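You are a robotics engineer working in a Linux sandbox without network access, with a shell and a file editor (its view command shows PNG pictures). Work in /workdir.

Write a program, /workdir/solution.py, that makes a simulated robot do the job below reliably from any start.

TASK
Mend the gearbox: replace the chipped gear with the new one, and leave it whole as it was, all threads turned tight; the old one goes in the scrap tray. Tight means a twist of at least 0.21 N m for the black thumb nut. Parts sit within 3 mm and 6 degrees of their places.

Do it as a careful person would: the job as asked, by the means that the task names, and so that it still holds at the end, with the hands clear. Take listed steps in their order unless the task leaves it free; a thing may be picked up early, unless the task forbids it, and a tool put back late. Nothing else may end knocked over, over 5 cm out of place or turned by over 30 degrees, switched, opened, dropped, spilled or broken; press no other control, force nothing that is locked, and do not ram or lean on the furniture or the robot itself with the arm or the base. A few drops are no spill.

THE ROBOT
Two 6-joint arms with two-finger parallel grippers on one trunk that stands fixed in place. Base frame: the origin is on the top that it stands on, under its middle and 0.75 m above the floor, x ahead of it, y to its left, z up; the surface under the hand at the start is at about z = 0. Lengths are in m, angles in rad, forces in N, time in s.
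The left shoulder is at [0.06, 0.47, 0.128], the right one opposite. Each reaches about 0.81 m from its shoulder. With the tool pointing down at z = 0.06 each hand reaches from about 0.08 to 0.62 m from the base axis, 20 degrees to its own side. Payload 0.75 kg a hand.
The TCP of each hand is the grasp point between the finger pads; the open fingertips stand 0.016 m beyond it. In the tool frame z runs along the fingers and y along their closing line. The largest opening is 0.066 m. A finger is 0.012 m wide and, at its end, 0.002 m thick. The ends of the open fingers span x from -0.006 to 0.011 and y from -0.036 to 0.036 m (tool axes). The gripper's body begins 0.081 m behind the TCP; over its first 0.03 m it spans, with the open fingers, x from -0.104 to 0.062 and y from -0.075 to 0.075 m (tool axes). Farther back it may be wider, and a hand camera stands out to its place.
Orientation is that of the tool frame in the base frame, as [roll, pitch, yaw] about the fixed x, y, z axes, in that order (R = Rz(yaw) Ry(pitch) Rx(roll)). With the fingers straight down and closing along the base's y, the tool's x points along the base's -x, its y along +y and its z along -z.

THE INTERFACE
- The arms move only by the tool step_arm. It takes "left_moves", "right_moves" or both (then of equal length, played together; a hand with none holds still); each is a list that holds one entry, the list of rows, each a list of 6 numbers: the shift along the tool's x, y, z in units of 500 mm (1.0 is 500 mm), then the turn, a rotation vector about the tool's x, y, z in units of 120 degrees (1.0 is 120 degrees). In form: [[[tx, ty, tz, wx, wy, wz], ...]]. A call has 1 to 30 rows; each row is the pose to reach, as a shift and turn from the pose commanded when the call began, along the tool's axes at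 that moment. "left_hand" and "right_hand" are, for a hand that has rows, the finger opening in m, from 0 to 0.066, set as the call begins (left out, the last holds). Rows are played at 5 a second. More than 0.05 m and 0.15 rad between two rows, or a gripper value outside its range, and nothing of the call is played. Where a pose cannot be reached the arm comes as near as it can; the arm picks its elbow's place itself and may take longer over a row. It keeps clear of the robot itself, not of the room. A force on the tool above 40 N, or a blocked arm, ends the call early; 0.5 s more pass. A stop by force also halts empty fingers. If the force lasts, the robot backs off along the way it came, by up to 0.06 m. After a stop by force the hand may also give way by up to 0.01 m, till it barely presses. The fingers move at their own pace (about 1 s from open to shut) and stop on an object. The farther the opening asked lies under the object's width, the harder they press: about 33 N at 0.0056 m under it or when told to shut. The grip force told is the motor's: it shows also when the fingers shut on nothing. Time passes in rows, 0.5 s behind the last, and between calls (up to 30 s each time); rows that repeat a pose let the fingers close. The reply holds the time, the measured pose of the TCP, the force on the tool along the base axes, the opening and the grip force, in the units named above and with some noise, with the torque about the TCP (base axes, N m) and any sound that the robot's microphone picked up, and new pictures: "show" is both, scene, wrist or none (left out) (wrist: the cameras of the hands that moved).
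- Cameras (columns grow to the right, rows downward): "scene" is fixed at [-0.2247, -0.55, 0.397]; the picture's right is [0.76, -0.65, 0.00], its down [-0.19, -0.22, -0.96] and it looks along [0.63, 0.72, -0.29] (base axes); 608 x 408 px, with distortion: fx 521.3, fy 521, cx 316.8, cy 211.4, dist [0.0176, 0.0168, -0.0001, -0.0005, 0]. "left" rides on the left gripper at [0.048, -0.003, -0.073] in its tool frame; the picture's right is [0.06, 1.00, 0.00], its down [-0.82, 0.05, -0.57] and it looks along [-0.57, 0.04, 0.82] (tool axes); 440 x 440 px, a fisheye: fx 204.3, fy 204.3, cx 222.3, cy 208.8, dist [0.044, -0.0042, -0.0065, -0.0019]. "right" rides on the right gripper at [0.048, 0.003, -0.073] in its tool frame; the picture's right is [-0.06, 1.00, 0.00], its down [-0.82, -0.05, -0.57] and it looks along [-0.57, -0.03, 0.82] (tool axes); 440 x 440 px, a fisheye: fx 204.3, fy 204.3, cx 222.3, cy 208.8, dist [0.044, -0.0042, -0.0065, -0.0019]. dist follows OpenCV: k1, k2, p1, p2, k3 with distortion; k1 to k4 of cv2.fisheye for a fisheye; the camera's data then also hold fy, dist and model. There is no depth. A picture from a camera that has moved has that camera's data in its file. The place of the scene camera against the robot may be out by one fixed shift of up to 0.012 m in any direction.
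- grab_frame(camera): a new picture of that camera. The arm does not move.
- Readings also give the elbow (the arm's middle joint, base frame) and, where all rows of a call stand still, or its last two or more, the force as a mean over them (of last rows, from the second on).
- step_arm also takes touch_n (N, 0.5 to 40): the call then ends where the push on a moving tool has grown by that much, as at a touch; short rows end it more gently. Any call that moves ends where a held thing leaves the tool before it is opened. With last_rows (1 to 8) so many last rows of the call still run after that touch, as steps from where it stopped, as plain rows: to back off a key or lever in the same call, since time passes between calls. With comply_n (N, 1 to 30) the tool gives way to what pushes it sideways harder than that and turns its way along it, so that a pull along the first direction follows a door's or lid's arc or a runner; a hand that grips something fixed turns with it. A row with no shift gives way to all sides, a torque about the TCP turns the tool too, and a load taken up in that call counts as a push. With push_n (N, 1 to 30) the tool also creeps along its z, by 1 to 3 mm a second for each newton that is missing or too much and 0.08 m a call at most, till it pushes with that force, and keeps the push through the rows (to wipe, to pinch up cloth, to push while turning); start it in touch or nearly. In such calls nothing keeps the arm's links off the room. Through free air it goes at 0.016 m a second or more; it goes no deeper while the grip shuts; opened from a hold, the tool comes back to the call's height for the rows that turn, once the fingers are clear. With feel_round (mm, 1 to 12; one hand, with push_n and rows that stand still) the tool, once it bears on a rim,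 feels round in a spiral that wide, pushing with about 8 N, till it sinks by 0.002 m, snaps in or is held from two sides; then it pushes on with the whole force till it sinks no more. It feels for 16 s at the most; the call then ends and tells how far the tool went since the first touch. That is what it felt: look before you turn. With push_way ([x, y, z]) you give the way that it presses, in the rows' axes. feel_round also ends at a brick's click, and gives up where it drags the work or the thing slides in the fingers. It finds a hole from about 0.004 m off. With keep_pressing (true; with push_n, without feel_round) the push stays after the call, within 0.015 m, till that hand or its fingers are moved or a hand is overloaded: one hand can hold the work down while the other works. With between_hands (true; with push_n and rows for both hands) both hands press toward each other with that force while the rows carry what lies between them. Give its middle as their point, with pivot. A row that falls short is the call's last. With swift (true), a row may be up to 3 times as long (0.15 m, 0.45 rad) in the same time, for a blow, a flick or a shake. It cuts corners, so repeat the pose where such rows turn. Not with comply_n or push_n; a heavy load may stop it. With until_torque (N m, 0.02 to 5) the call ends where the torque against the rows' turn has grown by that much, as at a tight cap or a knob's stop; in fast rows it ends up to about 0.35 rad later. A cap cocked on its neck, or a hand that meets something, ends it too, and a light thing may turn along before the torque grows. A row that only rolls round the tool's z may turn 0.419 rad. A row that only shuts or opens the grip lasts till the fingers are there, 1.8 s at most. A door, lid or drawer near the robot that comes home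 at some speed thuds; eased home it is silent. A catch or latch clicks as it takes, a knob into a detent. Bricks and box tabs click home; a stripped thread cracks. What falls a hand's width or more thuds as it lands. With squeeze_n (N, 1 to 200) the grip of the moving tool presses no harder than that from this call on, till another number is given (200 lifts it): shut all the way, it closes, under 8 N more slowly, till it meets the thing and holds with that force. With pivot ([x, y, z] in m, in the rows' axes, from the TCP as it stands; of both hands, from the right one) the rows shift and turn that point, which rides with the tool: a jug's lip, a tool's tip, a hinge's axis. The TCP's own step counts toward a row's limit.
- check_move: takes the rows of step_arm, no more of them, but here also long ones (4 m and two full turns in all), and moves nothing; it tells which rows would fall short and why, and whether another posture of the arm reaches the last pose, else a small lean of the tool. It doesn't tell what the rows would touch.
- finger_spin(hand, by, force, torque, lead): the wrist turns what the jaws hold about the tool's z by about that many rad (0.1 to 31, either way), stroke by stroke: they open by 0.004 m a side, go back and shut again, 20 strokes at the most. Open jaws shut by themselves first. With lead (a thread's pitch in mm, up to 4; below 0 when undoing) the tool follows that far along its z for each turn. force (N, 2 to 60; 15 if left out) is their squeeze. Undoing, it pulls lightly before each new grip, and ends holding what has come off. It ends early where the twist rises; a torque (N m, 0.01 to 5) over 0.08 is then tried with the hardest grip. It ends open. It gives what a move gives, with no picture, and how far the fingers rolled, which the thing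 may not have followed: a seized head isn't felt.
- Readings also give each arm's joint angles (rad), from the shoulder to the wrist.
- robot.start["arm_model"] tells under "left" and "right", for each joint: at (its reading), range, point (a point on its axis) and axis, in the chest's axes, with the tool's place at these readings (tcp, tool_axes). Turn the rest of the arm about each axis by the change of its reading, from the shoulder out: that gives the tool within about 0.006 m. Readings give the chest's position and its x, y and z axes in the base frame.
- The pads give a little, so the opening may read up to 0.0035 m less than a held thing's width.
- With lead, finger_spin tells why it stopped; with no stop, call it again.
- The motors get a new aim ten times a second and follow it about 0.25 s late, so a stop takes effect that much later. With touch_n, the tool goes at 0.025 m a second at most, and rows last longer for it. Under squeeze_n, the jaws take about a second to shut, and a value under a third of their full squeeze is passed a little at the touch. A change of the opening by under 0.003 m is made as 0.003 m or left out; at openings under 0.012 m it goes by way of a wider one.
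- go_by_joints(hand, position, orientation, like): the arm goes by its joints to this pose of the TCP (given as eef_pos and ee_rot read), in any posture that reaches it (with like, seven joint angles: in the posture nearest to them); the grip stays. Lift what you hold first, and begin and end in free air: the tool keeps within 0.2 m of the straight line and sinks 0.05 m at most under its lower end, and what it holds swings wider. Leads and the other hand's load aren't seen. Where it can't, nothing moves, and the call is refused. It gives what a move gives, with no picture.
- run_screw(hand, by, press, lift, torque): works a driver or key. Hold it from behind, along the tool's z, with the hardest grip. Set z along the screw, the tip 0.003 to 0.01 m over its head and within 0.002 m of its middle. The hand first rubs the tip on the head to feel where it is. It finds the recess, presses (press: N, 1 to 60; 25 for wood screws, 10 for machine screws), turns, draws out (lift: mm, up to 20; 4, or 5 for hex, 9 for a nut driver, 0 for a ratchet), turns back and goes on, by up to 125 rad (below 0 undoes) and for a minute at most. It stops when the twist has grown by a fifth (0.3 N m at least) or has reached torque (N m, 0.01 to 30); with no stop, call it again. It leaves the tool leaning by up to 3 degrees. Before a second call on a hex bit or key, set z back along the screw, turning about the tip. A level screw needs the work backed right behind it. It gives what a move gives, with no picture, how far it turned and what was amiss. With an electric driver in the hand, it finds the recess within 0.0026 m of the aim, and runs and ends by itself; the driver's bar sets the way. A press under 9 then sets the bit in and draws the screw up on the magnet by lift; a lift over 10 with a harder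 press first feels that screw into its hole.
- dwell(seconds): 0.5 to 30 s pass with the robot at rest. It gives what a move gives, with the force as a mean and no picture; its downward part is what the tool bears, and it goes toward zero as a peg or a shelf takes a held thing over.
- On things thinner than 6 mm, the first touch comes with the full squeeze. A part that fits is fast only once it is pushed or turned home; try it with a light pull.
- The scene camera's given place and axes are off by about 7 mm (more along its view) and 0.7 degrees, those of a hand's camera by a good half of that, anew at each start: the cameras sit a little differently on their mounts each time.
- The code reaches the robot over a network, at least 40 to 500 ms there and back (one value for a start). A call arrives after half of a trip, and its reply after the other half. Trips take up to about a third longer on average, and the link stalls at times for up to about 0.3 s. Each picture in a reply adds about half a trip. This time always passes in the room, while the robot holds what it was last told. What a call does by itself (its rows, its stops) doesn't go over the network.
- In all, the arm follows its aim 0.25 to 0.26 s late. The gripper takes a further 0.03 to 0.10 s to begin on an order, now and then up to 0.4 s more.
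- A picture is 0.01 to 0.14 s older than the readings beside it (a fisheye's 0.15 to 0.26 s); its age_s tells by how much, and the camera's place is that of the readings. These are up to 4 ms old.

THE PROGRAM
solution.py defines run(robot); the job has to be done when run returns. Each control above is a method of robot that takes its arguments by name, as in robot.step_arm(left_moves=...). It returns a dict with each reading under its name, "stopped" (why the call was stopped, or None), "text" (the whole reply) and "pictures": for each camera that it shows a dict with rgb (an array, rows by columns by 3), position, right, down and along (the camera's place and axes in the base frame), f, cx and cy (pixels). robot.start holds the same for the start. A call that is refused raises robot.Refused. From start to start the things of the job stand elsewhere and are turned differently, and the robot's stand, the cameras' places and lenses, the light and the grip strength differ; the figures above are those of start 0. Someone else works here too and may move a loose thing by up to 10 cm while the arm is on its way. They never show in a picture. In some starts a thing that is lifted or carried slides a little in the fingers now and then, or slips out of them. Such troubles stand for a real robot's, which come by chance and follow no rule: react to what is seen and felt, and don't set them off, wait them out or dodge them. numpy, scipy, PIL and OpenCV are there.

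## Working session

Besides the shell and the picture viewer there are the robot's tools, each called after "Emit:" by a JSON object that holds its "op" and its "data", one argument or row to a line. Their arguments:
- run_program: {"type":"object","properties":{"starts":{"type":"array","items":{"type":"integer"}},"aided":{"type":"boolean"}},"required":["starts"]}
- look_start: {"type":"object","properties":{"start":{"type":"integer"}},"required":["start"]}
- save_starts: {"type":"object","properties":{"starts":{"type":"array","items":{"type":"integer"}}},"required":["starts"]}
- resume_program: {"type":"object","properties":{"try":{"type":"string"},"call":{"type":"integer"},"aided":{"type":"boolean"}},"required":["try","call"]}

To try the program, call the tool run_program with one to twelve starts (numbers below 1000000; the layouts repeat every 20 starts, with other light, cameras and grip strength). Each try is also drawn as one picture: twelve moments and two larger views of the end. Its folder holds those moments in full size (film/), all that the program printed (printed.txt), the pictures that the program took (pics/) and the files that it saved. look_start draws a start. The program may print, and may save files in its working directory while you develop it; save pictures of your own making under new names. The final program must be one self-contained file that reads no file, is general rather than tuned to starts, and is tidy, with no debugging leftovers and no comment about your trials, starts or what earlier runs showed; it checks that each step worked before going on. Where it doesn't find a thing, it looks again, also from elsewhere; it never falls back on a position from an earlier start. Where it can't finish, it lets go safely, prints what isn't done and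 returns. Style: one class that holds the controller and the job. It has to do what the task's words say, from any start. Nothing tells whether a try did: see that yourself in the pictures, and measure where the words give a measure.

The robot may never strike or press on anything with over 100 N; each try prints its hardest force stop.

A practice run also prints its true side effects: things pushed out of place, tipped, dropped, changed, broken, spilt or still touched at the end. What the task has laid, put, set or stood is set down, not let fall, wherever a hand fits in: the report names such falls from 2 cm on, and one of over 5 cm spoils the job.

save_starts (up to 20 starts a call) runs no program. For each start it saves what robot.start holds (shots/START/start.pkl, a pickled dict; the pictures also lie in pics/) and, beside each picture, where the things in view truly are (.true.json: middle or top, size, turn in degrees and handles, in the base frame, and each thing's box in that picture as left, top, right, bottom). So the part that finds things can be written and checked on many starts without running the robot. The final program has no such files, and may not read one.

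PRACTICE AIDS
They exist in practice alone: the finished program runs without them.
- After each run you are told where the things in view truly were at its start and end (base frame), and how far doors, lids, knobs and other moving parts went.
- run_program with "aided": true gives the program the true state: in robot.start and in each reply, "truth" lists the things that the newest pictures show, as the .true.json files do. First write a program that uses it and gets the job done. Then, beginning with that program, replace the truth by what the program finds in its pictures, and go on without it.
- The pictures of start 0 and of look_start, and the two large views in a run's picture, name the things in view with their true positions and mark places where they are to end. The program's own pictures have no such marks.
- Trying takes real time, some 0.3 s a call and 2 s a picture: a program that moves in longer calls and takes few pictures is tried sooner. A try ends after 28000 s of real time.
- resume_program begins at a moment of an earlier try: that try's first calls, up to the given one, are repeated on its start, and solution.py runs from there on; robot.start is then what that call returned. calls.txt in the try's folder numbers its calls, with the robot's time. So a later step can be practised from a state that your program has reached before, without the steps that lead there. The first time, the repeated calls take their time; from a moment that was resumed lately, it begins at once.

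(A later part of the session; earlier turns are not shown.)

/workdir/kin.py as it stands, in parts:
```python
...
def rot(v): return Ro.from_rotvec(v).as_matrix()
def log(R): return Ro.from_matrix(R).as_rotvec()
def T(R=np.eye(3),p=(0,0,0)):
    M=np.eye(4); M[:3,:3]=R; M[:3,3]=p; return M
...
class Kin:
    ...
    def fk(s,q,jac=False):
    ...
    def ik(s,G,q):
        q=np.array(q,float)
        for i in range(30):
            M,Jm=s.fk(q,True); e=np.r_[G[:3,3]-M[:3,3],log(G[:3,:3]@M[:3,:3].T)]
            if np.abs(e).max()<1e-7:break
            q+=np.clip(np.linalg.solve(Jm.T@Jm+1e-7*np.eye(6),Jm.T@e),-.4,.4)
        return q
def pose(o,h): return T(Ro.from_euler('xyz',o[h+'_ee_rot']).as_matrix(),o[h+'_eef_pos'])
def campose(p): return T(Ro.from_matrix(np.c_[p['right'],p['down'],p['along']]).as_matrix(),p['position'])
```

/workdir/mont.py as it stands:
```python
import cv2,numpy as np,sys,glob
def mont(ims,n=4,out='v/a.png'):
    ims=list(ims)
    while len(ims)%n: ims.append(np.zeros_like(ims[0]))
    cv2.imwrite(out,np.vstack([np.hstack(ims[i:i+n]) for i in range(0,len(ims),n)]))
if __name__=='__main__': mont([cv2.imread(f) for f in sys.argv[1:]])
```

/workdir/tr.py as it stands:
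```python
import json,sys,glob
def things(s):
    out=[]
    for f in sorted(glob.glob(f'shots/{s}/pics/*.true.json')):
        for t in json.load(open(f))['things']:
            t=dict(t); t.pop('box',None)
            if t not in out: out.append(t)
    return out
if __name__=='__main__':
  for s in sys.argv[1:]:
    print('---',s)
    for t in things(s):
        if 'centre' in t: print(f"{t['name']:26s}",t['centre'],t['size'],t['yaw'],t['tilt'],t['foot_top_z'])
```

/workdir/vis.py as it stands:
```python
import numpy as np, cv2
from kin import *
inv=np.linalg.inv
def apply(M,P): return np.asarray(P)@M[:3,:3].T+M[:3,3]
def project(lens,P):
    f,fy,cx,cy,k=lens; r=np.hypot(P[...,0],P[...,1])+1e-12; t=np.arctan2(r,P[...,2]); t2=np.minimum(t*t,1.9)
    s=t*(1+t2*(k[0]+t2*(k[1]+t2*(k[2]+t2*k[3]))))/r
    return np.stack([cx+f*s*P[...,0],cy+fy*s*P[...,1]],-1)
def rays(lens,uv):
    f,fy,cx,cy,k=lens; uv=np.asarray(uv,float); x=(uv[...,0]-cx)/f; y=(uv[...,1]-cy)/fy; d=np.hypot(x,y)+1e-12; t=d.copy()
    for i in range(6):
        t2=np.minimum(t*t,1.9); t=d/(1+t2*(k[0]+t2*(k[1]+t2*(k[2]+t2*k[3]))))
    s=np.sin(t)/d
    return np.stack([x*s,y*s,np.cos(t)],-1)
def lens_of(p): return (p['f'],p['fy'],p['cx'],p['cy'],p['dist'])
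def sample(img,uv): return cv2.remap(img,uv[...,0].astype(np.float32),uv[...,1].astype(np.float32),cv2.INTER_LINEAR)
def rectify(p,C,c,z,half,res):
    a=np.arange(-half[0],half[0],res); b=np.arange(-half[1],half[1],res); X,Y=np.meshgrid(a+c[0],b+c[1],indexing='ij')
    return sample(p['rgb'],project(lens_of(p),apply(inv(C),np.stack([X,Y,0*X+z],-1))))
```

View /workdir/v/a.png

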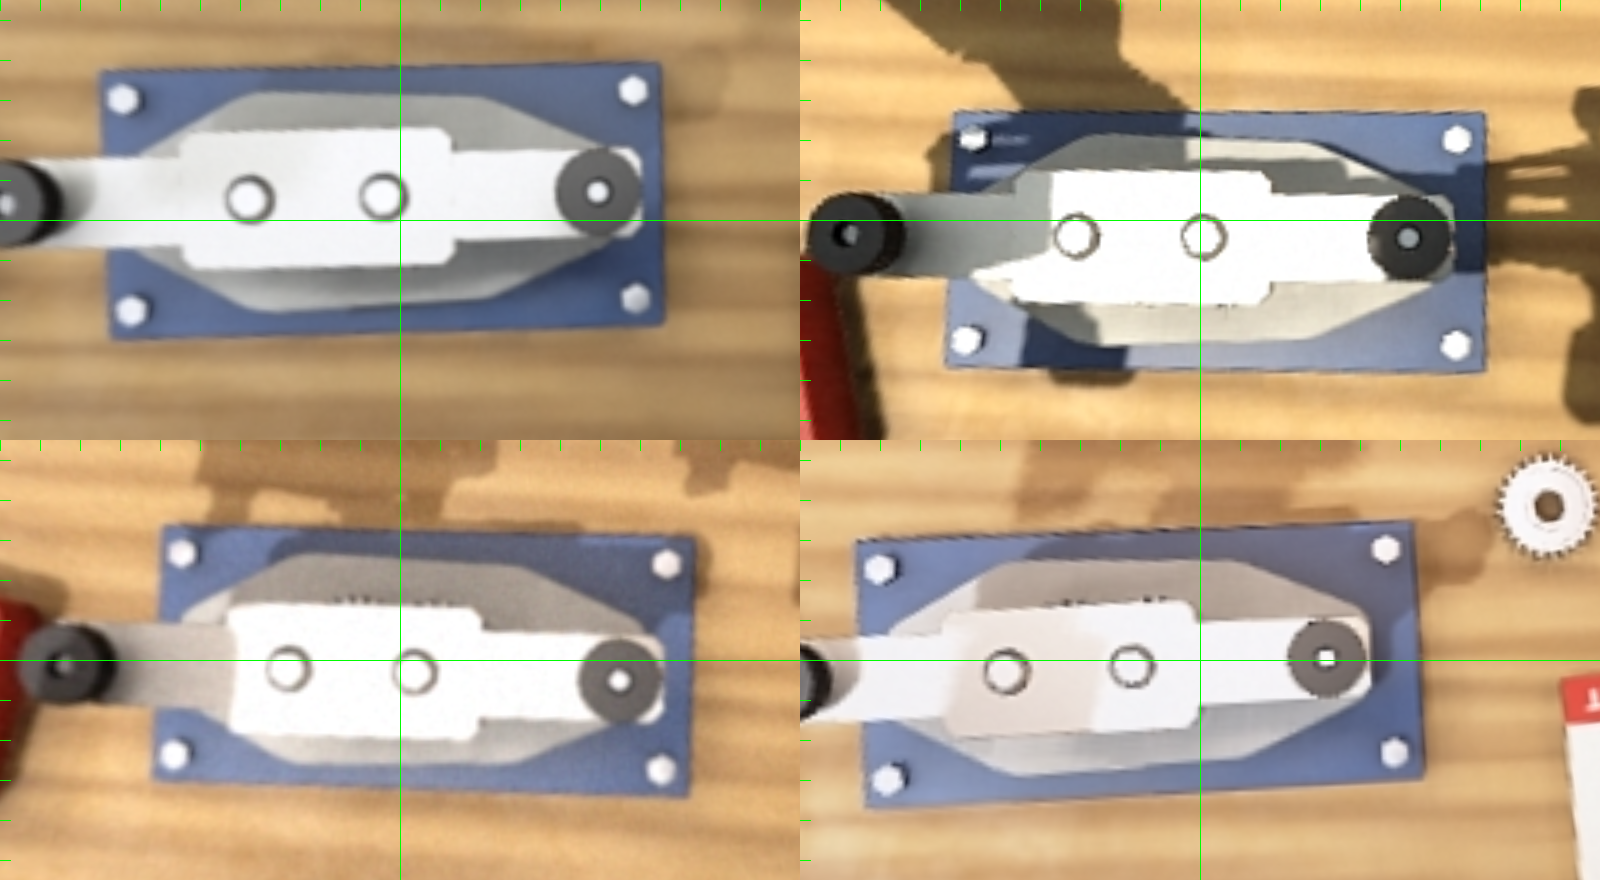

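```bash
cd /workdir; cat >> vis.py <<'E'

WOOD,BLUE,GREY,METAL,BLACK,HIDDEN=range(6)
def ring(r,n=24,phase=0.):
    a=phase+np.arange(n)*2*np.pi/n
    return r*np.c_[np.cos(a),np.sin(a)]
def mirrored(q):
    q=np.array(q,float); return np.vstack([q,q[::-1]*[-1,1],-q,q[::-1]*[1,-1]])
def prism(outline,z0,z1,kind,at=(0,0),pose=np.eye(4),taper=1.):
    n=len(outline)
    return (apply(pose,np.c_[outline+at,np.full(n,z0)]),apply(pose,np.c_[outline*taper+at,np.full(n,z1)]),kind)
def faces(s):
    lo,hi=s[:2]; mid=(lo.mean(0)+hi.mean(0))/2; k=len(lo)//3
    N=np.vstack([np.cross(np.roll(lo,-1,0)-lo,hi-lo),np.cross(lo[k]-lo[0],lo[2*k]-lo[0]),np.cross(hi[k]-hi[0],hi[2*k]-hi[0])])
    P=np.vstack([lo,lo[0],hi[0]]); N/=np.linalg.norm(N,axis=1)[:,None]; N*=np.sign(((P-mid)*N).sum(1))[:,None]
    return N,(N*P).sum(1)
def cast(solids,eye,D):
    best=np.full(len(D),np.inf); who=np.full(len(D),-1)
    for i,s in enumerate(solids):
        V=np.vstack(s[:2]); c=V.mean(0); r2=((V-c)**2).sum(1).max(); c=c-eye
        near=np.nonzero(c@c-(D@c)**2<r2)[0]
        if not len(near): continue
        N,d=faces(s); den=D[near]@N.T; t=(d-N@eye)/np.where(den==0,1e-12,den)
        t0=np.where(den<0,t,0).max(1); t1=np.where(den>=0,t,np.inf).min(1)
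        hit=(t0<t1)&(t0<best[near]); best[near[hit]]=t0[hit]; who[near[hit]]=i
    return who
def outline(s,eye,step):
    lo,hi,kind=s; N,d=faces(s); front=N@eye>d; side=front[:-2]
    nlo,nhi=np.roll(lo,-1,0),np.roll(hi,-1,0)
    m=[side!=front[-1],side!=front[-2],side!=np.roll(side,1)]
    if kind==METAL: m=[side|True,side&False,side&False]
    A=np.vstack([hi[m[0]],lo[m[1]],lo[m[2]]]); B=np.vstack([nhi[m[0]],nlo[m[1]],hi[m[2]]])
    a,b=A-eye,B-eye; L=np.arctan2(np.linalg.norm(np.cross(a,b),axis=1),(a*b).sum(1))+1e-9; end=np.cumsum(L)
    x=np.arange(step/2,end[-1],step); i=np.searchsorted(end,x); t=1-(end[i]-x)/L[i]
    E=(B-A)[i]; P=A[i]+E*t[:,None]; out=np.cross(E,P-eye); out/=np.linalg.norm(out,axis=1)[:,None]
    mid=hi.mean(0) if kind==METAL else (lo.mean(0)+hi.mean(0))/2
    return P,E/np.linalg.norm(E,axis=1)[:,None],out*np.sign(((P-mid)*out).sum(1))[:,None]
def finger_solids(tool,gap):
    out=[]
    for s in (-1,1):
        g=gap/2-.0015
        tip=np.array([[-.008,g,.018],[.008,g,.018],[.008,g+.008,.018],[-.008,g+.008,.018]])*[1,s,1]
        root=np.array([[-.026,g,-.07],[.026,g,-.07],[.026,g+.06,-.07],[-.026,g+.06,-.07]])*[1,s,1]
        out.append((apply(tool,tip),apply(tool,root),HIDDEN))
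    return out
class View:
    def __init__(s,p):
        s.rgb=p['rgb'].astype(np.float32); s.lens=lens_of(p); s.read=campose(p)
        g=cv2.GaussianBlur(s.rgb,(0,0),.7)
        s.feat=np.dstack([np.log((g[...,2]+12)/(g[...,0]+12)),np.log(g.mean(2)+12)])
def edge_sites(v,C,solids,step=.012):
    eye=C[:3,3]; parts=[outline(s,eye,step)+(i,) for i,s in enumerate(solids) if s[2]!=HIDDEN]
    P,E,O=[np.vstack([p[k] for p in parts]) for k in range(3)]; own=np.concatenate([np.full(len(p[0]),p[3]) for p in parts])
    D=P-eye; D/=np.linalg.norm(D,axis=1)[:,None]
    hit=cast(solids,eye,np.vstack([D+O*k for k in (-.01,-.001,.001,.01)])).reshape(4,-1)
    kinds=np.array([s[2] for s in solids]+[WOOD])[hit]
    Ci=inv(C); uv=project(v.lens,apply(Ci,P)); t=project(v.lens,apply(Ci,P+E*1e-4))-uv; o=project(v.lens,apply(Ci,P+O*1e-4))-uv
    n=np.c_[t[:,1],-t[:,0]]; n/=np.linalg.norm(n,axis=1)[:,None]+1e-12; n*=np.sign((n*o).sum(1))[:,None]
    a,b=kinds[1],kinds[2]
    h,w=v.rgb.shape[:2]
    ok=(hit[1]==own)&(kinds[0]==a)&(kinds[3]==b)&(b!=HIDDEN)&(np.hypot(uv[:,0]-v.lens[2],uv[:,1]-v.lens[3])<215)&(uv>4).all(1)&(uv<[w-5,h-5]).all(1)
    tint=np.array([-.7,.5,-.15,-.1,-.1,0]); light=np.array([1,.6,1,1,-.3,0])
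    want=np.c_[tint[b]-tint[a],np.where((a==BLACK)|(b==BLACK),light[b]-light[a],0)]
    ok&=np.linalg.norm(want,axis=1)>.3
    want/=np.linalg.norm(want,axis=1)[:,None]+1e-9
    return P[ok],uv[ok],n[ok],want[ok],own[ok]
def find_edges(v,uv,n,want,reach):
    x=np.arange(-reach-1.5,reach+1.51,.5); pts=uv[:,None]+n[:,None]*x[None,:,None]
    prof=(sample(v.feat,pts)*want[:,None]).sum(2); g=prof[:,6:]-prof[:,:-6]; xs=x[3:-3]
    k=(np.minimum(g,.5+.1*g)*(1-.4*(xs/reach)**2)).argmax(1); i=np.arange(len(k)); d=xs[k]; ok=g[i,k]>.12
    if reach>3: return d,ok
    x=np.arange(-2.5,2.51,.25); col=sample(v.rgb,uv[:,None]+n[:,None]*(d[:,None]+x)[...,None])
    prof=np.where(want[:,1:]!=0,col.mean(2)*np.sign(want[:,1:]),(col[...,2]-col[...,0])*np.sign(want[:,:1]))
    g=np.diff(prof,axis=1); g=np.maximum(g-.3*g.max(1)[:,None],0)+1e-9
    return d+g@(x[1:]-.125)/g.sum(1),ok
def twist(x): return T(rot(x[3:]),x[:3])
def jacobian(lens,Pc,n):
    u=project(lens,Pc); G=np.stack([((project(lens,Pc+e*1e-6)-u)*n).sum(1)*1e6 for e in np.eye(3)],1)
    return np.c_[G,np.cross(Pc,G)]
def track(v,C,model,hand,reaches=(14,8,5,3,2)):
    for reach in reaches:
        solids=model+[(apply(C,a),apply(C,b),k) for a,b,k in hand]
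        P,uv,n,want,own=edge_sites(v,C,solids); total=len(P)
        if total<30: return None
        d,ok=find_edges(v,uv,n,want,reach); P,n,own,seen=P[ok],n[ok],own[ok],(uv+n*d[:,None])[ok]
        for it in range(8):
            Pc=apply(inv(C),P); r=((seen-project(v.lens,Pc))*n).sum(1); A=jacobian(v.lens,Pc,n)
            s=max(.4,reach*.5*.75**it); w=1/(1+(r/s)**2)**(1 if it<4 else 2); H=A.T@(A*w[:,None])
            C=C@inv(twist(np.linalg.solve(H+np.diag([1e5]*3+[1e3]*3),A.T@(w*r))))
    return dict(C=C,H=H,share=(np.abs(r)<1).sum()/total,P=P,n=n,seen=seen,r=r,own=own,total=total)
def draw(v,res,scale=2):
    im=cv2.resize(v.rgb[...,::-1].astype(np.uint8),None,fx=scale,fy=scale,interpolation=cv2.INTER_CUBIC)
    if res:
      for u,r in zip(project(v.lens,apply(inv(res['C']),res['P'])),res['r']):
        cv2.circle(im,tuple(np.round((u+.5)*scale-.5).astype(int)),1,(0,255,0) if abs(r)<.5 else (0,255,255) if abs(r)<1 else (0,0,255),-1)
    return im
E
cat > ba.py <<'E'
from vis import *; import pickle,json
from mont import mont
from tr import things
from scipy.optimize import least_squares
np.set_printoptions(precision=2,suppress=True,linewidth=200)
D=dict(bx=65,by=135,bz=8,b0=0,hx=48,hy=50,ex=18,ey=110,hz=36,ox=52,oy=123,orad=7,oz=12,px=23,py=44,ax=15,ay=108,nr=13.7,nz=126)
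def model(D):
    d={k:v/1e3 for k,v in D.items()}; globals().update(d)
    m=[prism(mirrored([[bx,by]]),b0,bz,BLUE),prism(mirrored([[hx,hy],[ex,ey]]),bz,hz,GREY)]
    m+=[prism(ring(orad,12),bz,oz,GREY,c) for c in mirrored([[ox,oy]])]
    m+=[prism(mirrored([[px,py-.004],[px-.004,py]]),.101,.111,METAL),prism(mirrored([[ax,ay-.004],[ax-.004,ay]]),.101,.111,METAL)]
    for s in (-1,1):
        m+=[prism(ring(nr,32),.111,nz,BLACK,(0,s*.092)),prism(ring(.011,8),hz,.101,HIDDEN,(0,s*.092)),prism(ring(.031,12),hz,.09,HIDDEN,(0,s*.022))]
    return m
def acquire(v,m,hand,C0):
    best=None
    for dx in (0,-.05,.05):
      for dy in (0,-.05,.05):
        r=track(v,C0@twist([0,0,0,dx,dy,0]),m,hand,(20,14,8,5,3,2))
        if r and (best is None or r['share']>best['share']): best=r
        if best and best['share']>.7: return best
    return best
if __name__=='__main__':
    data=[]
    L=pickle.load(open('runs/002_start19/log.pkl','rb'))
    for i in range(2,15): data.append((L[i][2],(.34,.12,0)))
    for s in range(20):
        g=[t for t in things(s) if t['name']=='end plate'][0]['centre']; data.append((pickle.load(open(f'shots/{s}/start.pkl','rb')),(g[0],g[1],0)))
    V=[]
    for o,g in data:
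        v=View(o['pictures']['left']); hand=finger_solids(inv(v.read)@pose(o,'left'),.06); C0=T(p=-np.array(g))@v.read
        r=acquire(v,model(D),hand,C0); V.append([v,hand,r,C0])
    keys=list(D)
    for it in range(6):
        S=np.zeros((len(keys),)*2); b=np.zeros(len(keys)); m=model(D)
        dm=[model({**D,k:D[k]+.01}) for k in keys]
        for e in V:
            v,hand,r,C0=e; e[2]=r=track(v,r['C'],m,hand,(5,3,2.5))
            if r['share']<.5: continue
            Pc=apply(inv(r['C']),r['P']); A=jacobian(v.lens,Pc,r['n']); B=np.zeros((len(Pc),len(keys)))
            for i in set(r['own']):
                sel=np.nonzero(r['own']==i)[0]; X=np.vstack(m[i][:2]); n=len(X)//2; k=np.arange(n)
                ia=np.r_[k,k+n,k]; ib=np.r_[(k+1)%n,(k+1)%n+n,k+n]; E=X[ib]-X[ia]; Q=r['P'][sel][:,None]-X[ia]
                t=np.clip((Q*E).sum(2)/(E*E).sum(1),0,1); j=np.linalg.norm(Q-t[...,None]*E,axis=2).argmin(1); t=t[np.arange(len(j)),j][:,None]
                for c in range(len(keys)):
                    dX=(np.vstack(dm[c][i][:2])-X)*100; dP=dX[ia[j]]*(1-t)+dX[ib[j]]*t
                    B[sel,c]=((dP@r['C'][:3,:3])*A[sel,:3]).sum(1)
            w=(1/(1+(r['r']/.7)**2))**.5; A=A*w[:,None];B=B*w[:,None]; y=r['r']*w
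            B=B-A@np.linalg.lstsq(A,B,rcond=None)[0]; S+=B.T@B; b+=B.T@y
        dx=np.linalg.solve(S+np.eye(len(keys))*.5,b)
        for k,x in zip(keys,dx): D[k]+=x
        print({k:round(float(x),1) for k,x in D.items()})
    for v,hand,r,C0 in V:
        C=r['C']; print(round(r['share'],2),r['total'],round(np.median(np.abs(r['r'])),2),(C[:3,3]-C0[:3,3])*1e3,np.degrees(log(C[:3,:3]@C0[:3,:3].T)))
    mont([draw(V[i][0],V[i][2])[:560] for i in (1,2,3,5,10,22)],2)
E
time python3 ba.py
```

```text
{'bx': 64.5, 'by': 134.3, 'bz': 9.4, 'b0': 0.9, 'hx': 47.5, 'hy': 49.9, 'ex': 18.5, 'ey': 109.4, 'hz': 35.9, 'ox': 50.3, 'oy': 120.9, 'orad': 6.5, 'oz': 13.6, 'px': 23.0, 'py': 44.5, 'ax': 15.0, 'ay': 108.1, 'nr': 13.5, 'nz': 125.3}
{'bx': 64.2, 'by': 133.8, 'bz': 10.0, 'b0': 1.4, 'hx': 47.3, 'hy': 49.4, 'ex': 18.8, 'ey': 109.0, 'hz': 35.5, 'ox': 49.9, 'oy': 120.0, 'orad': 6.6, 'oz': 14.5, 'px': 22.8, 'py': 44.5, 'ax': 14.9, 'ay': 108.0, 'nr': 13.4, 'nz': 124.8}
{'bx': 64.0, 'by': 133.5, 'bz': 10.2, 'b0': 1.7, 'hx': 47.1, 'hy': 48.9, 'ex': 19.1, 'ey': 108.7, 'hz': 35.0, 'ox': 49.7, 'oy': 119.6, 'orad': 6.6, 'oz': 14.8, 'px': 22.7, 'py': 44.3, 'ax': 14.8, 'ay': 107.9, 'nr': 13.3, 'nz': 124.5}
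{'bx': 63.8, 'by': 133.3, 'bz': 10.2, 'b0': 1.8, 'hx': 47.0, 'hy': 48.2, 'ex': 19.2, 'ey': 108.6, 'hz': 34.4, 'ox': 49.5, 'oy': 119.4, 'orad': 6.6, 'oz': 15.0, 'px': 22.6, 'py': 44.1, 'ax': 14.7, 'ay': 107.8, 'nr': 13.3, 'nz': 124.2}
{'bx': 63.8, 'by': 133.2, 'bz': 10.2, 'b0': 1.9, 'hx': 47.0, 'hy': 47.6, 'ex': 19.4, 'ey': 108.5, 'hz': 33.9, 'ox': 49.4, 'oy': 119.3, 'orad': 6.6, 'oz': 15.0, 'px': 22.5, 'py': 43.9, 'ax': 14.7, 'ay': 107.7, 'nr': 13.3, 'nz': 124.0}
{'bx': 63.7, 'by': 133.1, 'bz': 10.2, 'b0': 1.9, 'hx': 47.0, 'hy': 47.0, 'ex': 19.6, 'ey': 108.4, 'hz': 33.4, 'ox': 49.4, 'oy': 119.2, 'orad': 6.6, 'oz': 15.0, 'px': 22.4, 'py': 43.8, 'ax': 14.6, 'ay': 107.7, 'nr': 13.2, 'nz': 123.8}
0.85 342 0.19 [-4.21  6.75  2.51] [-1.33  1.46 -1.5 ]
0.78 370 0.16 [-2.55  4.86  2.81] [-1.27  1.59 -1.08]
0.82 256 0.14 [-1.53  5.48  4.43] [-1.35  2.04 -0.84]
0.83 380 0.27 [-2.52  0.79  3.39] [-0.79  1.85 -0.87]
0.8 484 0.19 [-1.1  -0.37  1.73] [-0.99  1.99 -1.06]
0.81 504 0.2 [-0.6  -0.55  1.22] [-0.68  2.24 -1.17]
0.83 349 0.16 [-0.76 -1.19  1.83] [-1.39  1.96 -0.79]
0.8 374 0.17 [-2.81  4.66  1.54] [-1.99  1.42 -0.83]
0.85 399 0.13 [-0.7   7.19  0.84] [-1.58  1.63 -1.01]
0.83 502 0.21 [ 2.42  6.18 -0.35] [-1.57  2.03 -0.73]
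0.88 530 0.21 [ 2.38  6.34 -1.06] [-2.01  1.93 -0.83]
0.76 333 0.16 [ 3.58  7.12 -0.08] [-1.2   2.05 -1.4 ]
0.87 414 0.19 [ 3.75  7.88 -1.12] [-1.74  2.09 -1.58]
0.88 267 0.17 [-1.82  1.09 -5.96] [ 0.57 -1.04 -0.94]
0.87 258 0.19 [-2.76  4.18 -6.05] [-1.18 -1.67  1.18]
0.89 383 0.15 [ 4.74 -2.82 -5.04] [-1.58  1.02  1.45]
0.86 292 0.14 [-6.03 -7.51 -5.47] [-1.22 -4.28 -0.57]
0.91 317 0.14 [ 5.74  4.33 -6.44] [ 2.96  0.18 -2.51]
0.81 361 0.26 [ 1.98  0.09 -2.65] [ 2.21 -0.56  0.35]
0.89 258 0.18 [-9.13 -5.61  1.02] [-0.39 -3.32 -2.31]
0.88 294 0.19 [-5.13  4.75 -0.57] [-1.16  1.99  2.08]
0.88 387 0.14 [  0.36  -3.02 -10.81] [ 1.17 -1.92 -1.19]
0.9 378 0.16 [ 2.75  0.81 -5.68] [-1.55  2.28  0.37]
0.88 226 0.18 [-0.79  4.13 -2.99] [ 1.69 -2.35 -1.45]
0.89 291 0.17 [  3.41   0.03 -13.39] [-2.5   1.01  1.04]
0.89 382 0.2 [-9.16 -4.25 -6.11] [-0.53 -2.32 -2.66]
0.88 252 0.15 [-3.07  2.29  0.56] [-3.55  0.85  1.69]
0.9 324 0.18 [ 3.24  2.48 -6.37] [ 1.93 -2.11 -1.1 ]
0.9 323 0.17 [-3.97 -1.56 -9.1 ] [ 1.92 -4.41 -1.72]
0.86 296 0.18 [ 2.99 -1.55  0.12] [0.31 2.17 2.47]
0.88 271 0.17 [-2.65  1.86 -3.68] [-2.64  1.54  4.03]
0.84 343 0.24 [ 2.67 -2.23 -4.13] [ 2.14 -1.65  0.19]
0.88 230 0.17 [-4.36  6.88  0.84] [-1.61  1.44 -1.8 ]
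real	0m11.025s
user	0m12.526s
sys	0m0.352s
```

View /workdir/v/a.png

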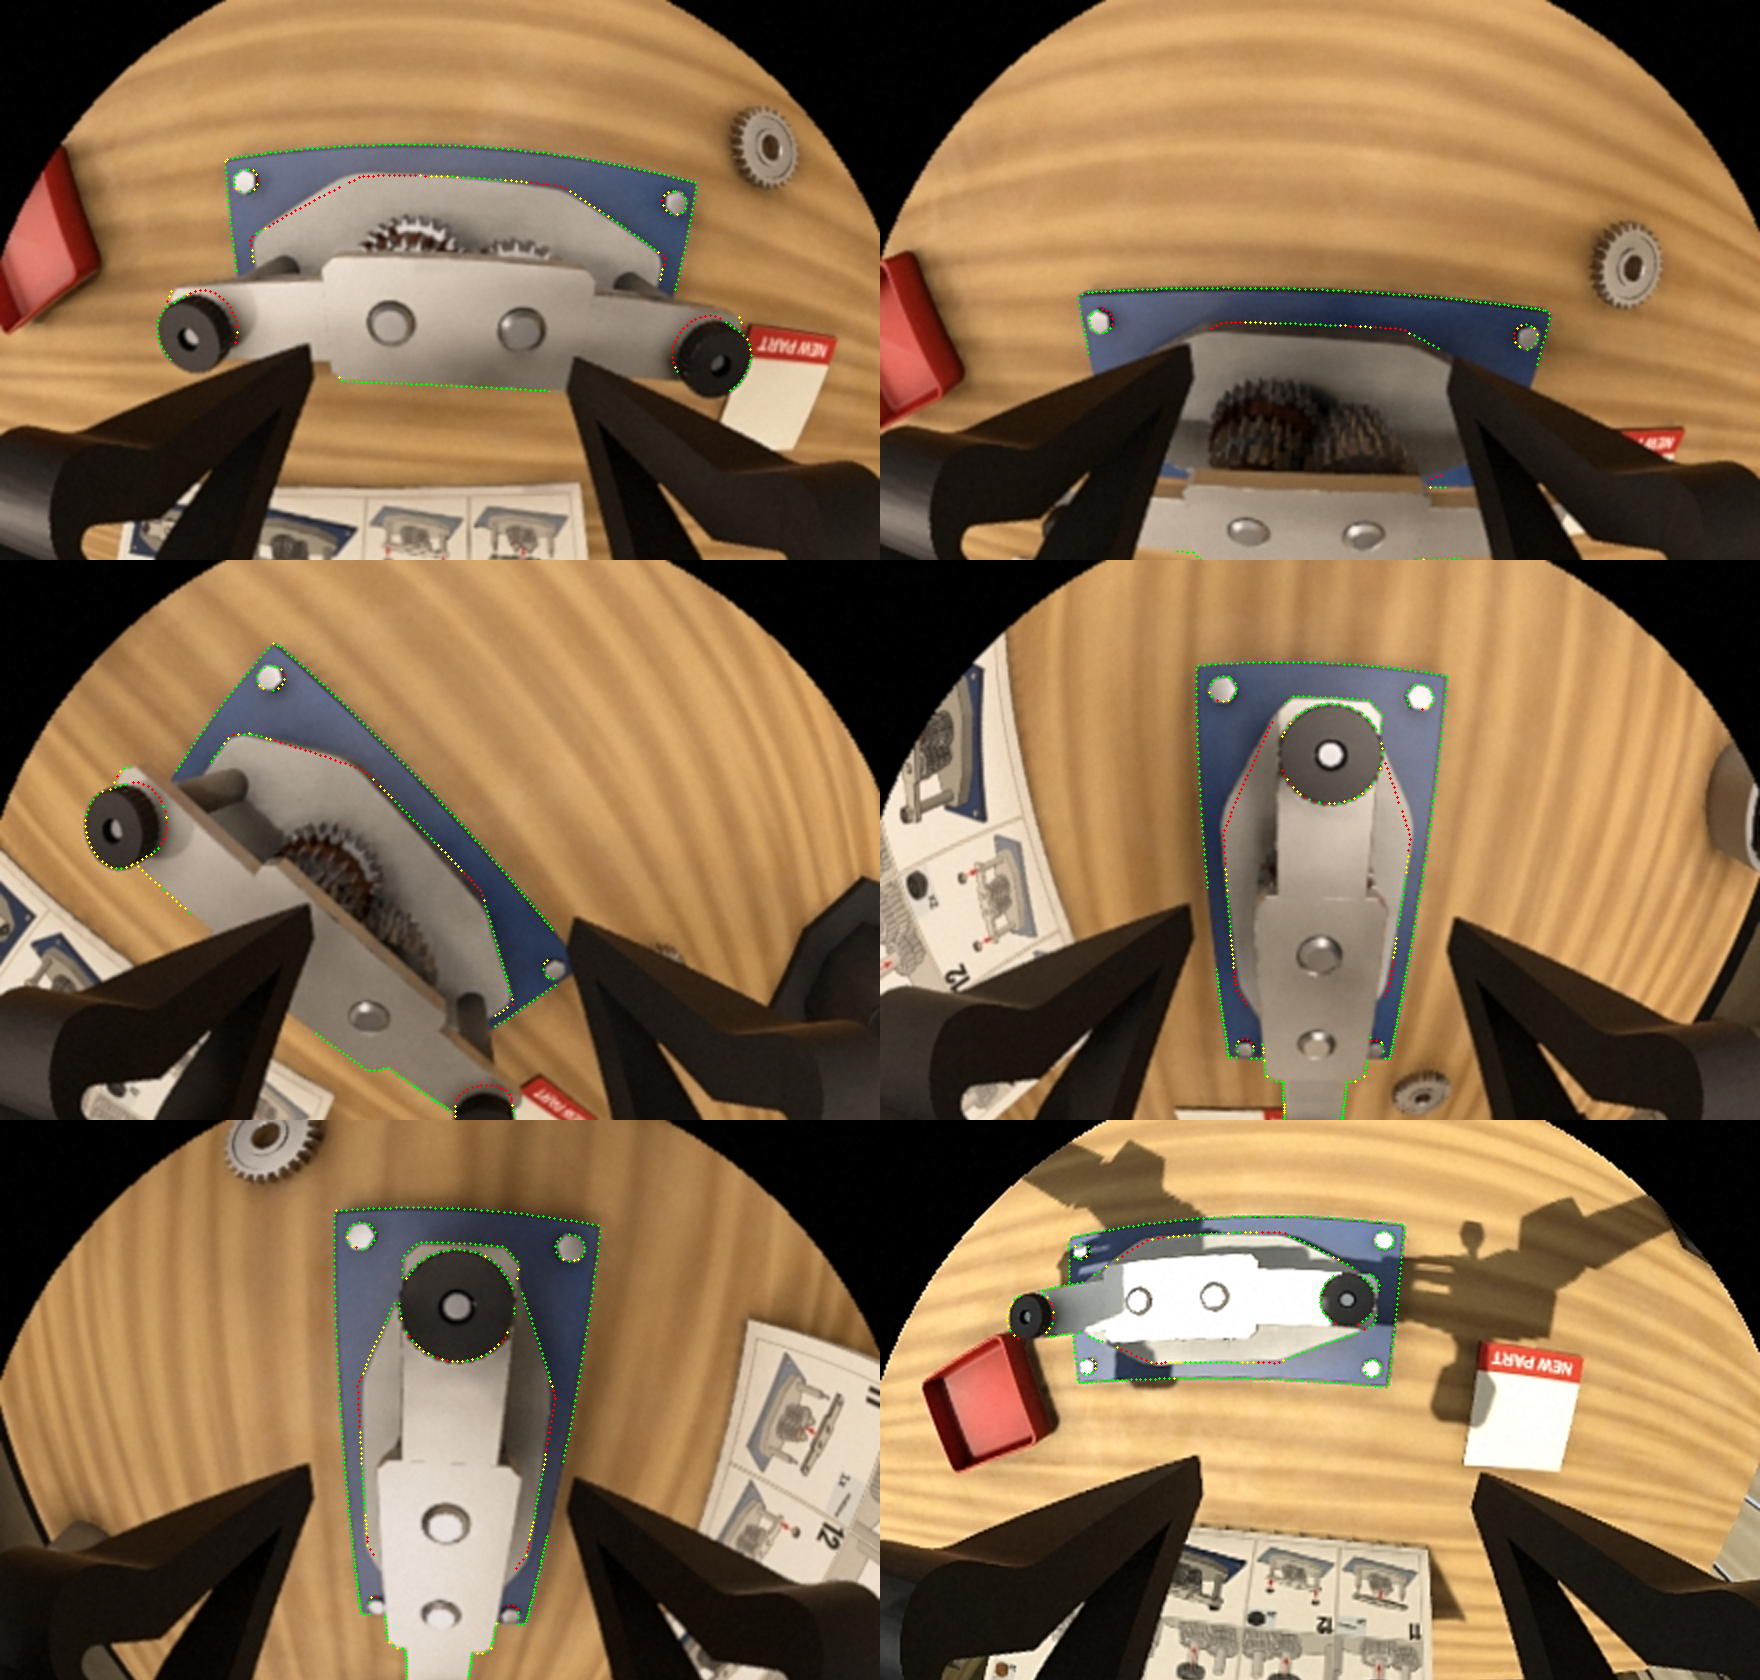

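```bash
cd /workdir; python3 - <<'E'
import re
s=open('ba.py').read()
a=s.index('D=dict'); b=s.index('def acquire')
s=s[:a]+'''D=dict(bx=65,by=135,bz=10,b0=0,hx=48,hy=52,ex=20,ey=110,hx2=48,hy2=52,ex2=20,ey2=110,hz=35,tp=1000,ox=50,oy=120,orad=7.3,oz=14,py=45,ax=15,nr=13.7,n0=115,nz=125.5,cc=4,c2=4)
PH=0
def model(D):
    d={k:v/1e3 for k,v in D.items()}; globals().update(d); px=.023; ay=.108
    m=[prism(mirrored([[bx,by]]),b0,bz,BLUE),prism(np.array([[hx,hy],[ex,ey],[-ex,ey],[-hx,hy],[-hx2,-hy2],[-ex2,-ey2],[ex2,-ey2],[hx2,-hy2]]),bz,hz,GREY,taper=tp)]
    m+=[prism(ring(orad,12,PH),bz,oz,GREY,c) for c in mirrored([[ox,oy]])]
    m+=[prism(mirrored([[px,py-cc],[px-cc,py]]),.101,.111,METAL),prism(mirrored([[ax,ay-c2],[ax-c2,ay]]),.101,.111,METAL)]
    for s in (-1,1):
        m+=[prism(ring(nr,32),n0,nz,BLACK,(0,s*.092)),prism(ring(.011,8),hz,.101,HIDDEN,(0,s*.092)),prism(ring(.031,12),hz,.09,HIDDEN,(0,s*.022))]
    return m
'''+s[b:]
s=s.replace("S=np.zeros((len(keys),)*2); b=np.zeros(len(keys))","NX=7; S=np.zeros((len(keys)+NX,)*2); b=np.zeros(len(keys)+NX)")
s=s.replace("            w=(1/(1+","            kd=np.array([x[2] for x in m])[r['own']]; B=np.c_[B,np.c_[kd==BLUE,kd==GREY,kd==METAL,kd==BLACK,r['n'],((r['seen']-v.lens[2:4])*r['n']).sum(1)/204]*[.3,.3,.3,.3,1,1,1]]\n            w=(1/(1+")
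s=s.replace("np.eye(len(keys))*.5,b)","np.eye(len(keys)+NX)*.5,b)").replace("print({k:round(float(x),1) for k,x in D.items()})","if it>3: print({k:round(float(x),1) for k,x in D.items()},dx[-NX:]*[.3,.3,.3,.3,1,1,1])")
s=s.replace("for v,hand,r,C0 in V:\n        C=","for v,hand,r,C0 in V[:16]:\n        C=").replace("(1,2,3,5,10,22)","(1,3,5,7)")
open('ba.py','w').write(s)
E
python3 ba.py
```

```text
{'bx': 64.1, 'by': 133.7, 'bz': 10.6, 'b0': 1.8, 'hx': 45.8, 'hy': 49.5, 'ex': 19.7, 'ey': 109.3, 'hx2': 49.6, 'hy2': 54.3, 'ex2': 20.0, 'ey2': 108.9, 'hz': 31.6, 'tp': 1006.7, 'ox': 49.8, 'oy': 119.9, 'orad': 6.9, 'oz': 15.6, 'py': 45.3, 'ax': 15.0, 'nr': 13.6, 'n0': 117.2, 'nz': 125.4, 'cc': 4.3, 'c2': 4.1} [ 0.15 -0.14  0.06  0.03  0.09 -0.24  0.12]
{'bx': 64.1, 'by': 133.7, 'bz': 10.6, 'b0': 1.9, 'hx': 45.8, 'hy': 49.5, 'ex': 19.7, 'ey': 109.3, 'hx2': 49.6, 'hy2': 54.3, 'ex2': 20.0, 'ey2': 108.9, 'hz': 31.5, 'tp': 1007.6, 'ox': 49.8, 'oy': 119.9, 'orad': 6.9, 'oz': 15.6, 'py': 45.3, 'ax': 15.0, 'nr': 13.6, 'n0': 117.2, 'nz': 125.4, 'cc': 4.3, 'c2': 4.1} [ 0.15 -0.14  0.06  0.03  0.04 -0.22  0.11]
0.99 343 0.16 [-4.11  6.64  4.45] [-1.31  1.55 -1.53]
0.96 368 0.14 [-3.13  4.96  4.44] [-1.29  1.54 -1.09]
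0.9 258 0.11 [-4.32  4.77  4.66] [-1.23  1.45 -0.82]
0.97 377 0.14 [-2.9   0.95  4.85] [-0.87  1.88 -0.85]
0.98 491 0.13 [-0.99 -0.92  3.67] [-0.93  2.02 -1.05]
0.96 515 0.11 [-0.68 -0.45  3.28] [-0.8   2.21 -1.17]
0.99 354 0.15 [-0.92 -1.03  3.61] [-1.42  1.92 -0.81]
0.94 378 0.21 [-3.23  4.37  3.55] [-1.82  1.38 -0.9 ]
0.97 398 0.17 [-1.12  7.42  2.66] [-1.61  1.6  -1.03]
0.94 516 0.15 [2.33 6.93 1.43] [-1.67  2.01 -0.71]
0.96 542 0.16 [2.43 6.28 0.91] [-1.9   1.93 -0.83]
0.97 336 0.14 [3.56 7.08 1.88] [-1.2   2.05 -1.42]
0.99 412 0.13 [3.73 7.97 1.14] [-1.75  2.08 -1.56]
0.98 264 0.15 [ 0.2   0.57 -3.02] [ 0.73 -0.6  -1.07]
0.95 261 0.14 [-4.25  2.9  -2.59] [-0.88 -1.97  1.21]
0.96 381 0.16 [ 4.26 -3.71 -1.89] [-1.41  0.97  1.49]
```

View /workdir/v/a.png

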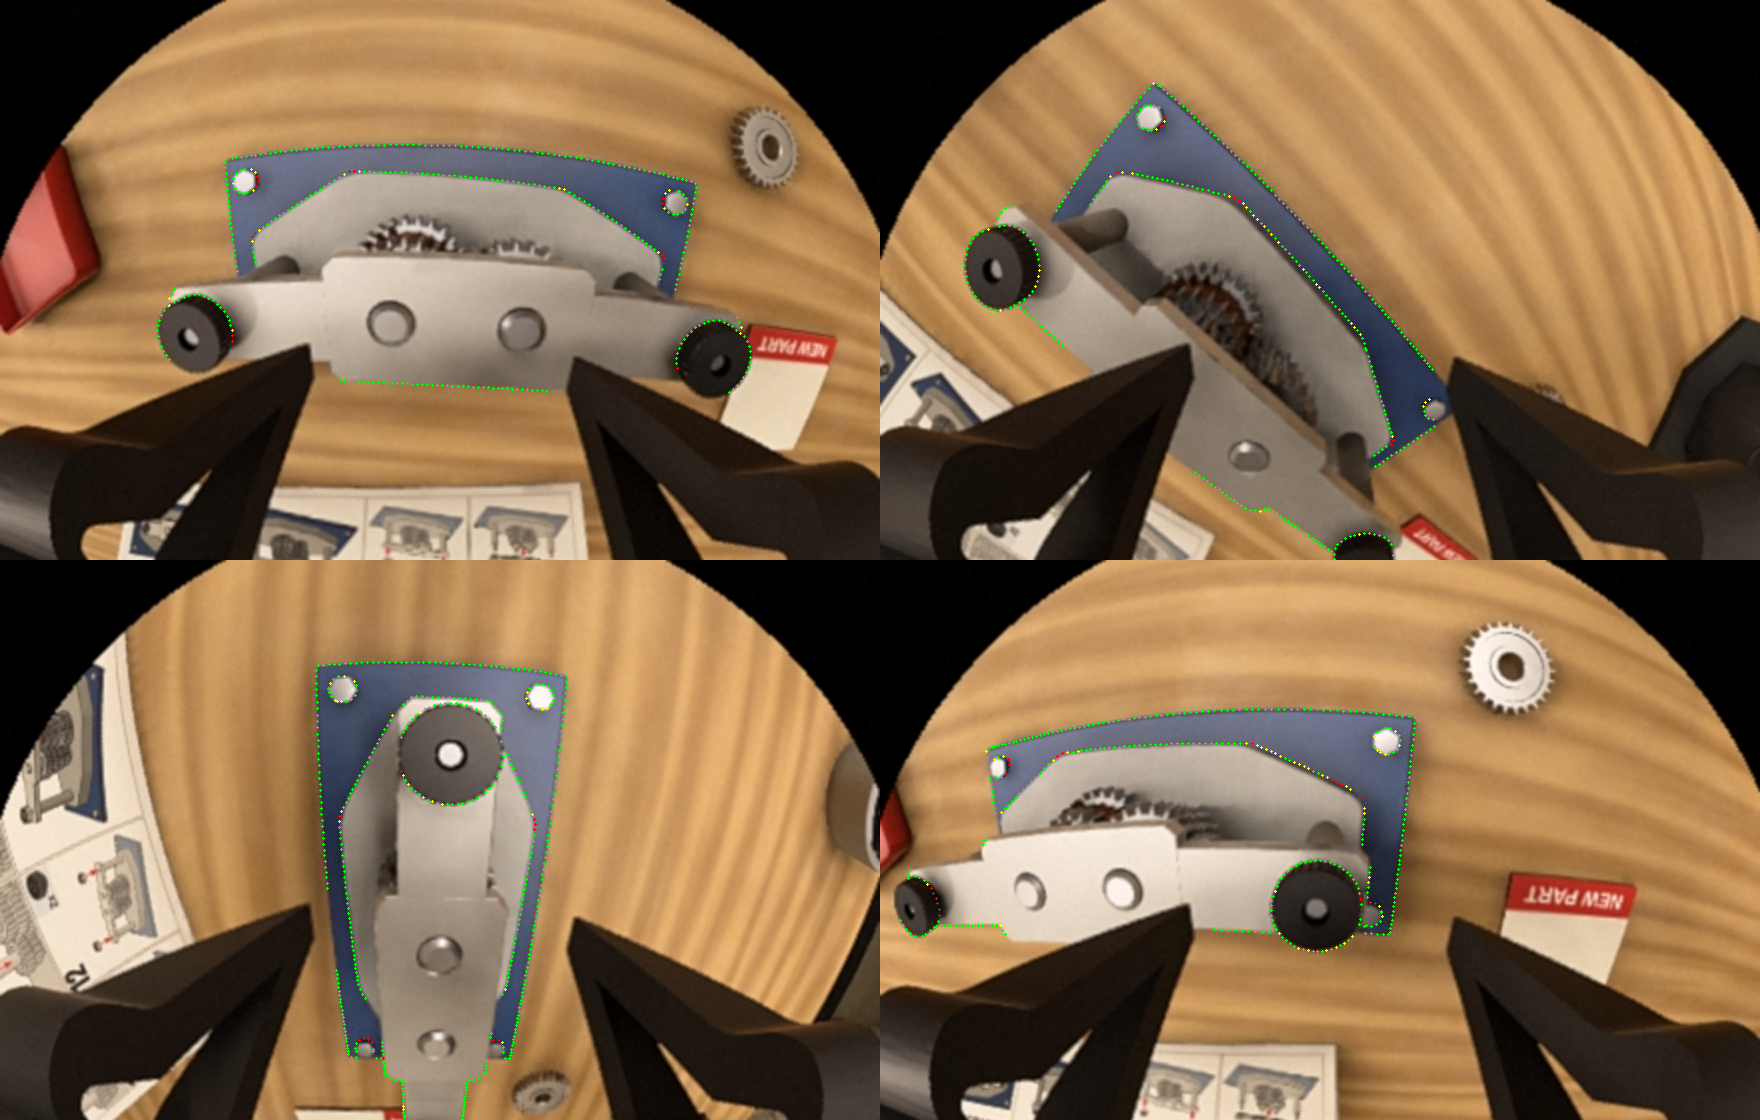

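```bash
cd /workdir
cat > solution.py <<'E'
import sys; sys.path.insert(0,'/workdir')
from kin import *
import pickle,time
np.set_printoptions(precision=1,suppress=True,linewidth=200)
inv=np.linalg.inv
def down(yaw): return Ro.from_euler('z',yaw).as_matrix()@np.diag([-1.,1,-1])
B=np.array([4,12,9,2,5,5])*1e-3
class C:
    def __init__(s,r):
        s.r=r; s.o=r.start; s.log=[('start',{},r.start)]; s.k={h:Kin(r.start['arm_model'][h],np.array([0,0,.128])) for h in ('left','right')}; s.w={h:np.zeros(6) for h in s.k}
    def call(s,n,**k):
        o=getattr(s.r,n)(**k); s.log.append((n,k,o))
        if 'left_eef_pos' in o: s.o=o
        if o['stopped']: print(o['stopped'])
        return o
    def q(s,h): return s.k[h].ik(pose(s.o,h),np.array(s.o[h+'_joint angles'])[J])
    def go(s,h,G,**kw):
        k=s.k[h]; q0=s.q(h); M=k.fk(q0); d=G[:3,3]-M[:3,3]; w=log(G[:3,:3]@M[:3,:3].T)
        n=int(max(np.linalg.norm(d)/0.025,np.linalg.norm(w)/0.11))+1
        fr=list(np.arange(1,n+1)/n)
        if np.linalg.norm(d)>.01: fr=fr[:-1]+[1-.4/n,1-.1/n,1]
        q=q0; rows=[]; C0=k.fk(q0+s.w[h]); wind=s.w[h].copy(); at=q0.copy()
        for f in fr:
            q=k.ik(T(rot(w*f)@M[:3,:3],M[:3,3]+d*f),q); mv=np.abs(q-at)>[.0007,.0007,.001,.002,.002,.004]
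            wind=np.where(mv,np.sign(q-at)*B,wind); at=np.where(mv,q,at)
            X=inv(C0)@k.fk(at+wind); rows.append(list(np.r_[X[:3,3]/.5,log(X[:3,:3])/np.radians(120)]))
        if len(rows)>30: rows=rows[:25]; s.call('step_arm',**{h+'_moves':[rows]}); s.w[h]=wind; return s.go(h,G,**kw)
        o=s.call('step_arm',**{h+'_moves':[rows]},**kw)
        q1=s.q(h); s.w[h]=np.clip(at+wind-q1,-B,B); M=pose(o,h)
        print('  err',(M[:3,3]-G[:3,3])*1e3,(q1-q)*1e3,'moved',(q1-q0)*1e3)
def run(robot):
    c=C(robot); rng=np.random.default_rng(1)
    g=[t for t in robot.start['truth'] if t['name']=='end plate'][0]['centre']; g=np.array([g[0],g[1],0])
    try:
        for h,s in (('right',-1),('left',1)):
            c.go(h,T(down(-s*1.57),[0.27,s*.5,0.25]))
            c.go(h,T(down(-s*1.57),[0.27,s*.5,0.06]),show='wrist')
            for w in (0.045,0.025,0.0):
                c.call('step_arm',**{h+'_moves':[[[0]*6]*3],h+'_hand':w},show='wrist')
            c.go(h,T(down(0),[0.27,s*.45,0.25]),**{h+'_hand':.066})
        for h,s in (('left',1),('right',-1)):
            i=0; y=0
            while i<16:
                p=g+rng.uniform([-.06,-.13,.165],[.02,.13,.22])
                if np.hypot(p[0]-.06,p[1]-s*.47)>.53: continue
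                y=np.clip(y+rng.uniform(-1.5,1.5),-1.6,1.6); G=T(rot(rng.normal(0,.06,3))@down(y),p); i+=1; print(h,i)
                c.go(h,G); c.call('dwell',seconds=.5); c.call('grab_frame',camera=h)
                if i%2:
                    for j in range(3): c.go(h,G)
                    c.call('dwell',seconds=.5); c.call('grab_frame',camera=h)
            c.go(h,T(down(0),[0.27,s*.45,0.25]))
    finally:
        pickle.dump(c.log,open('log.pkl','wb'))
E
```

```text
(no output)
```

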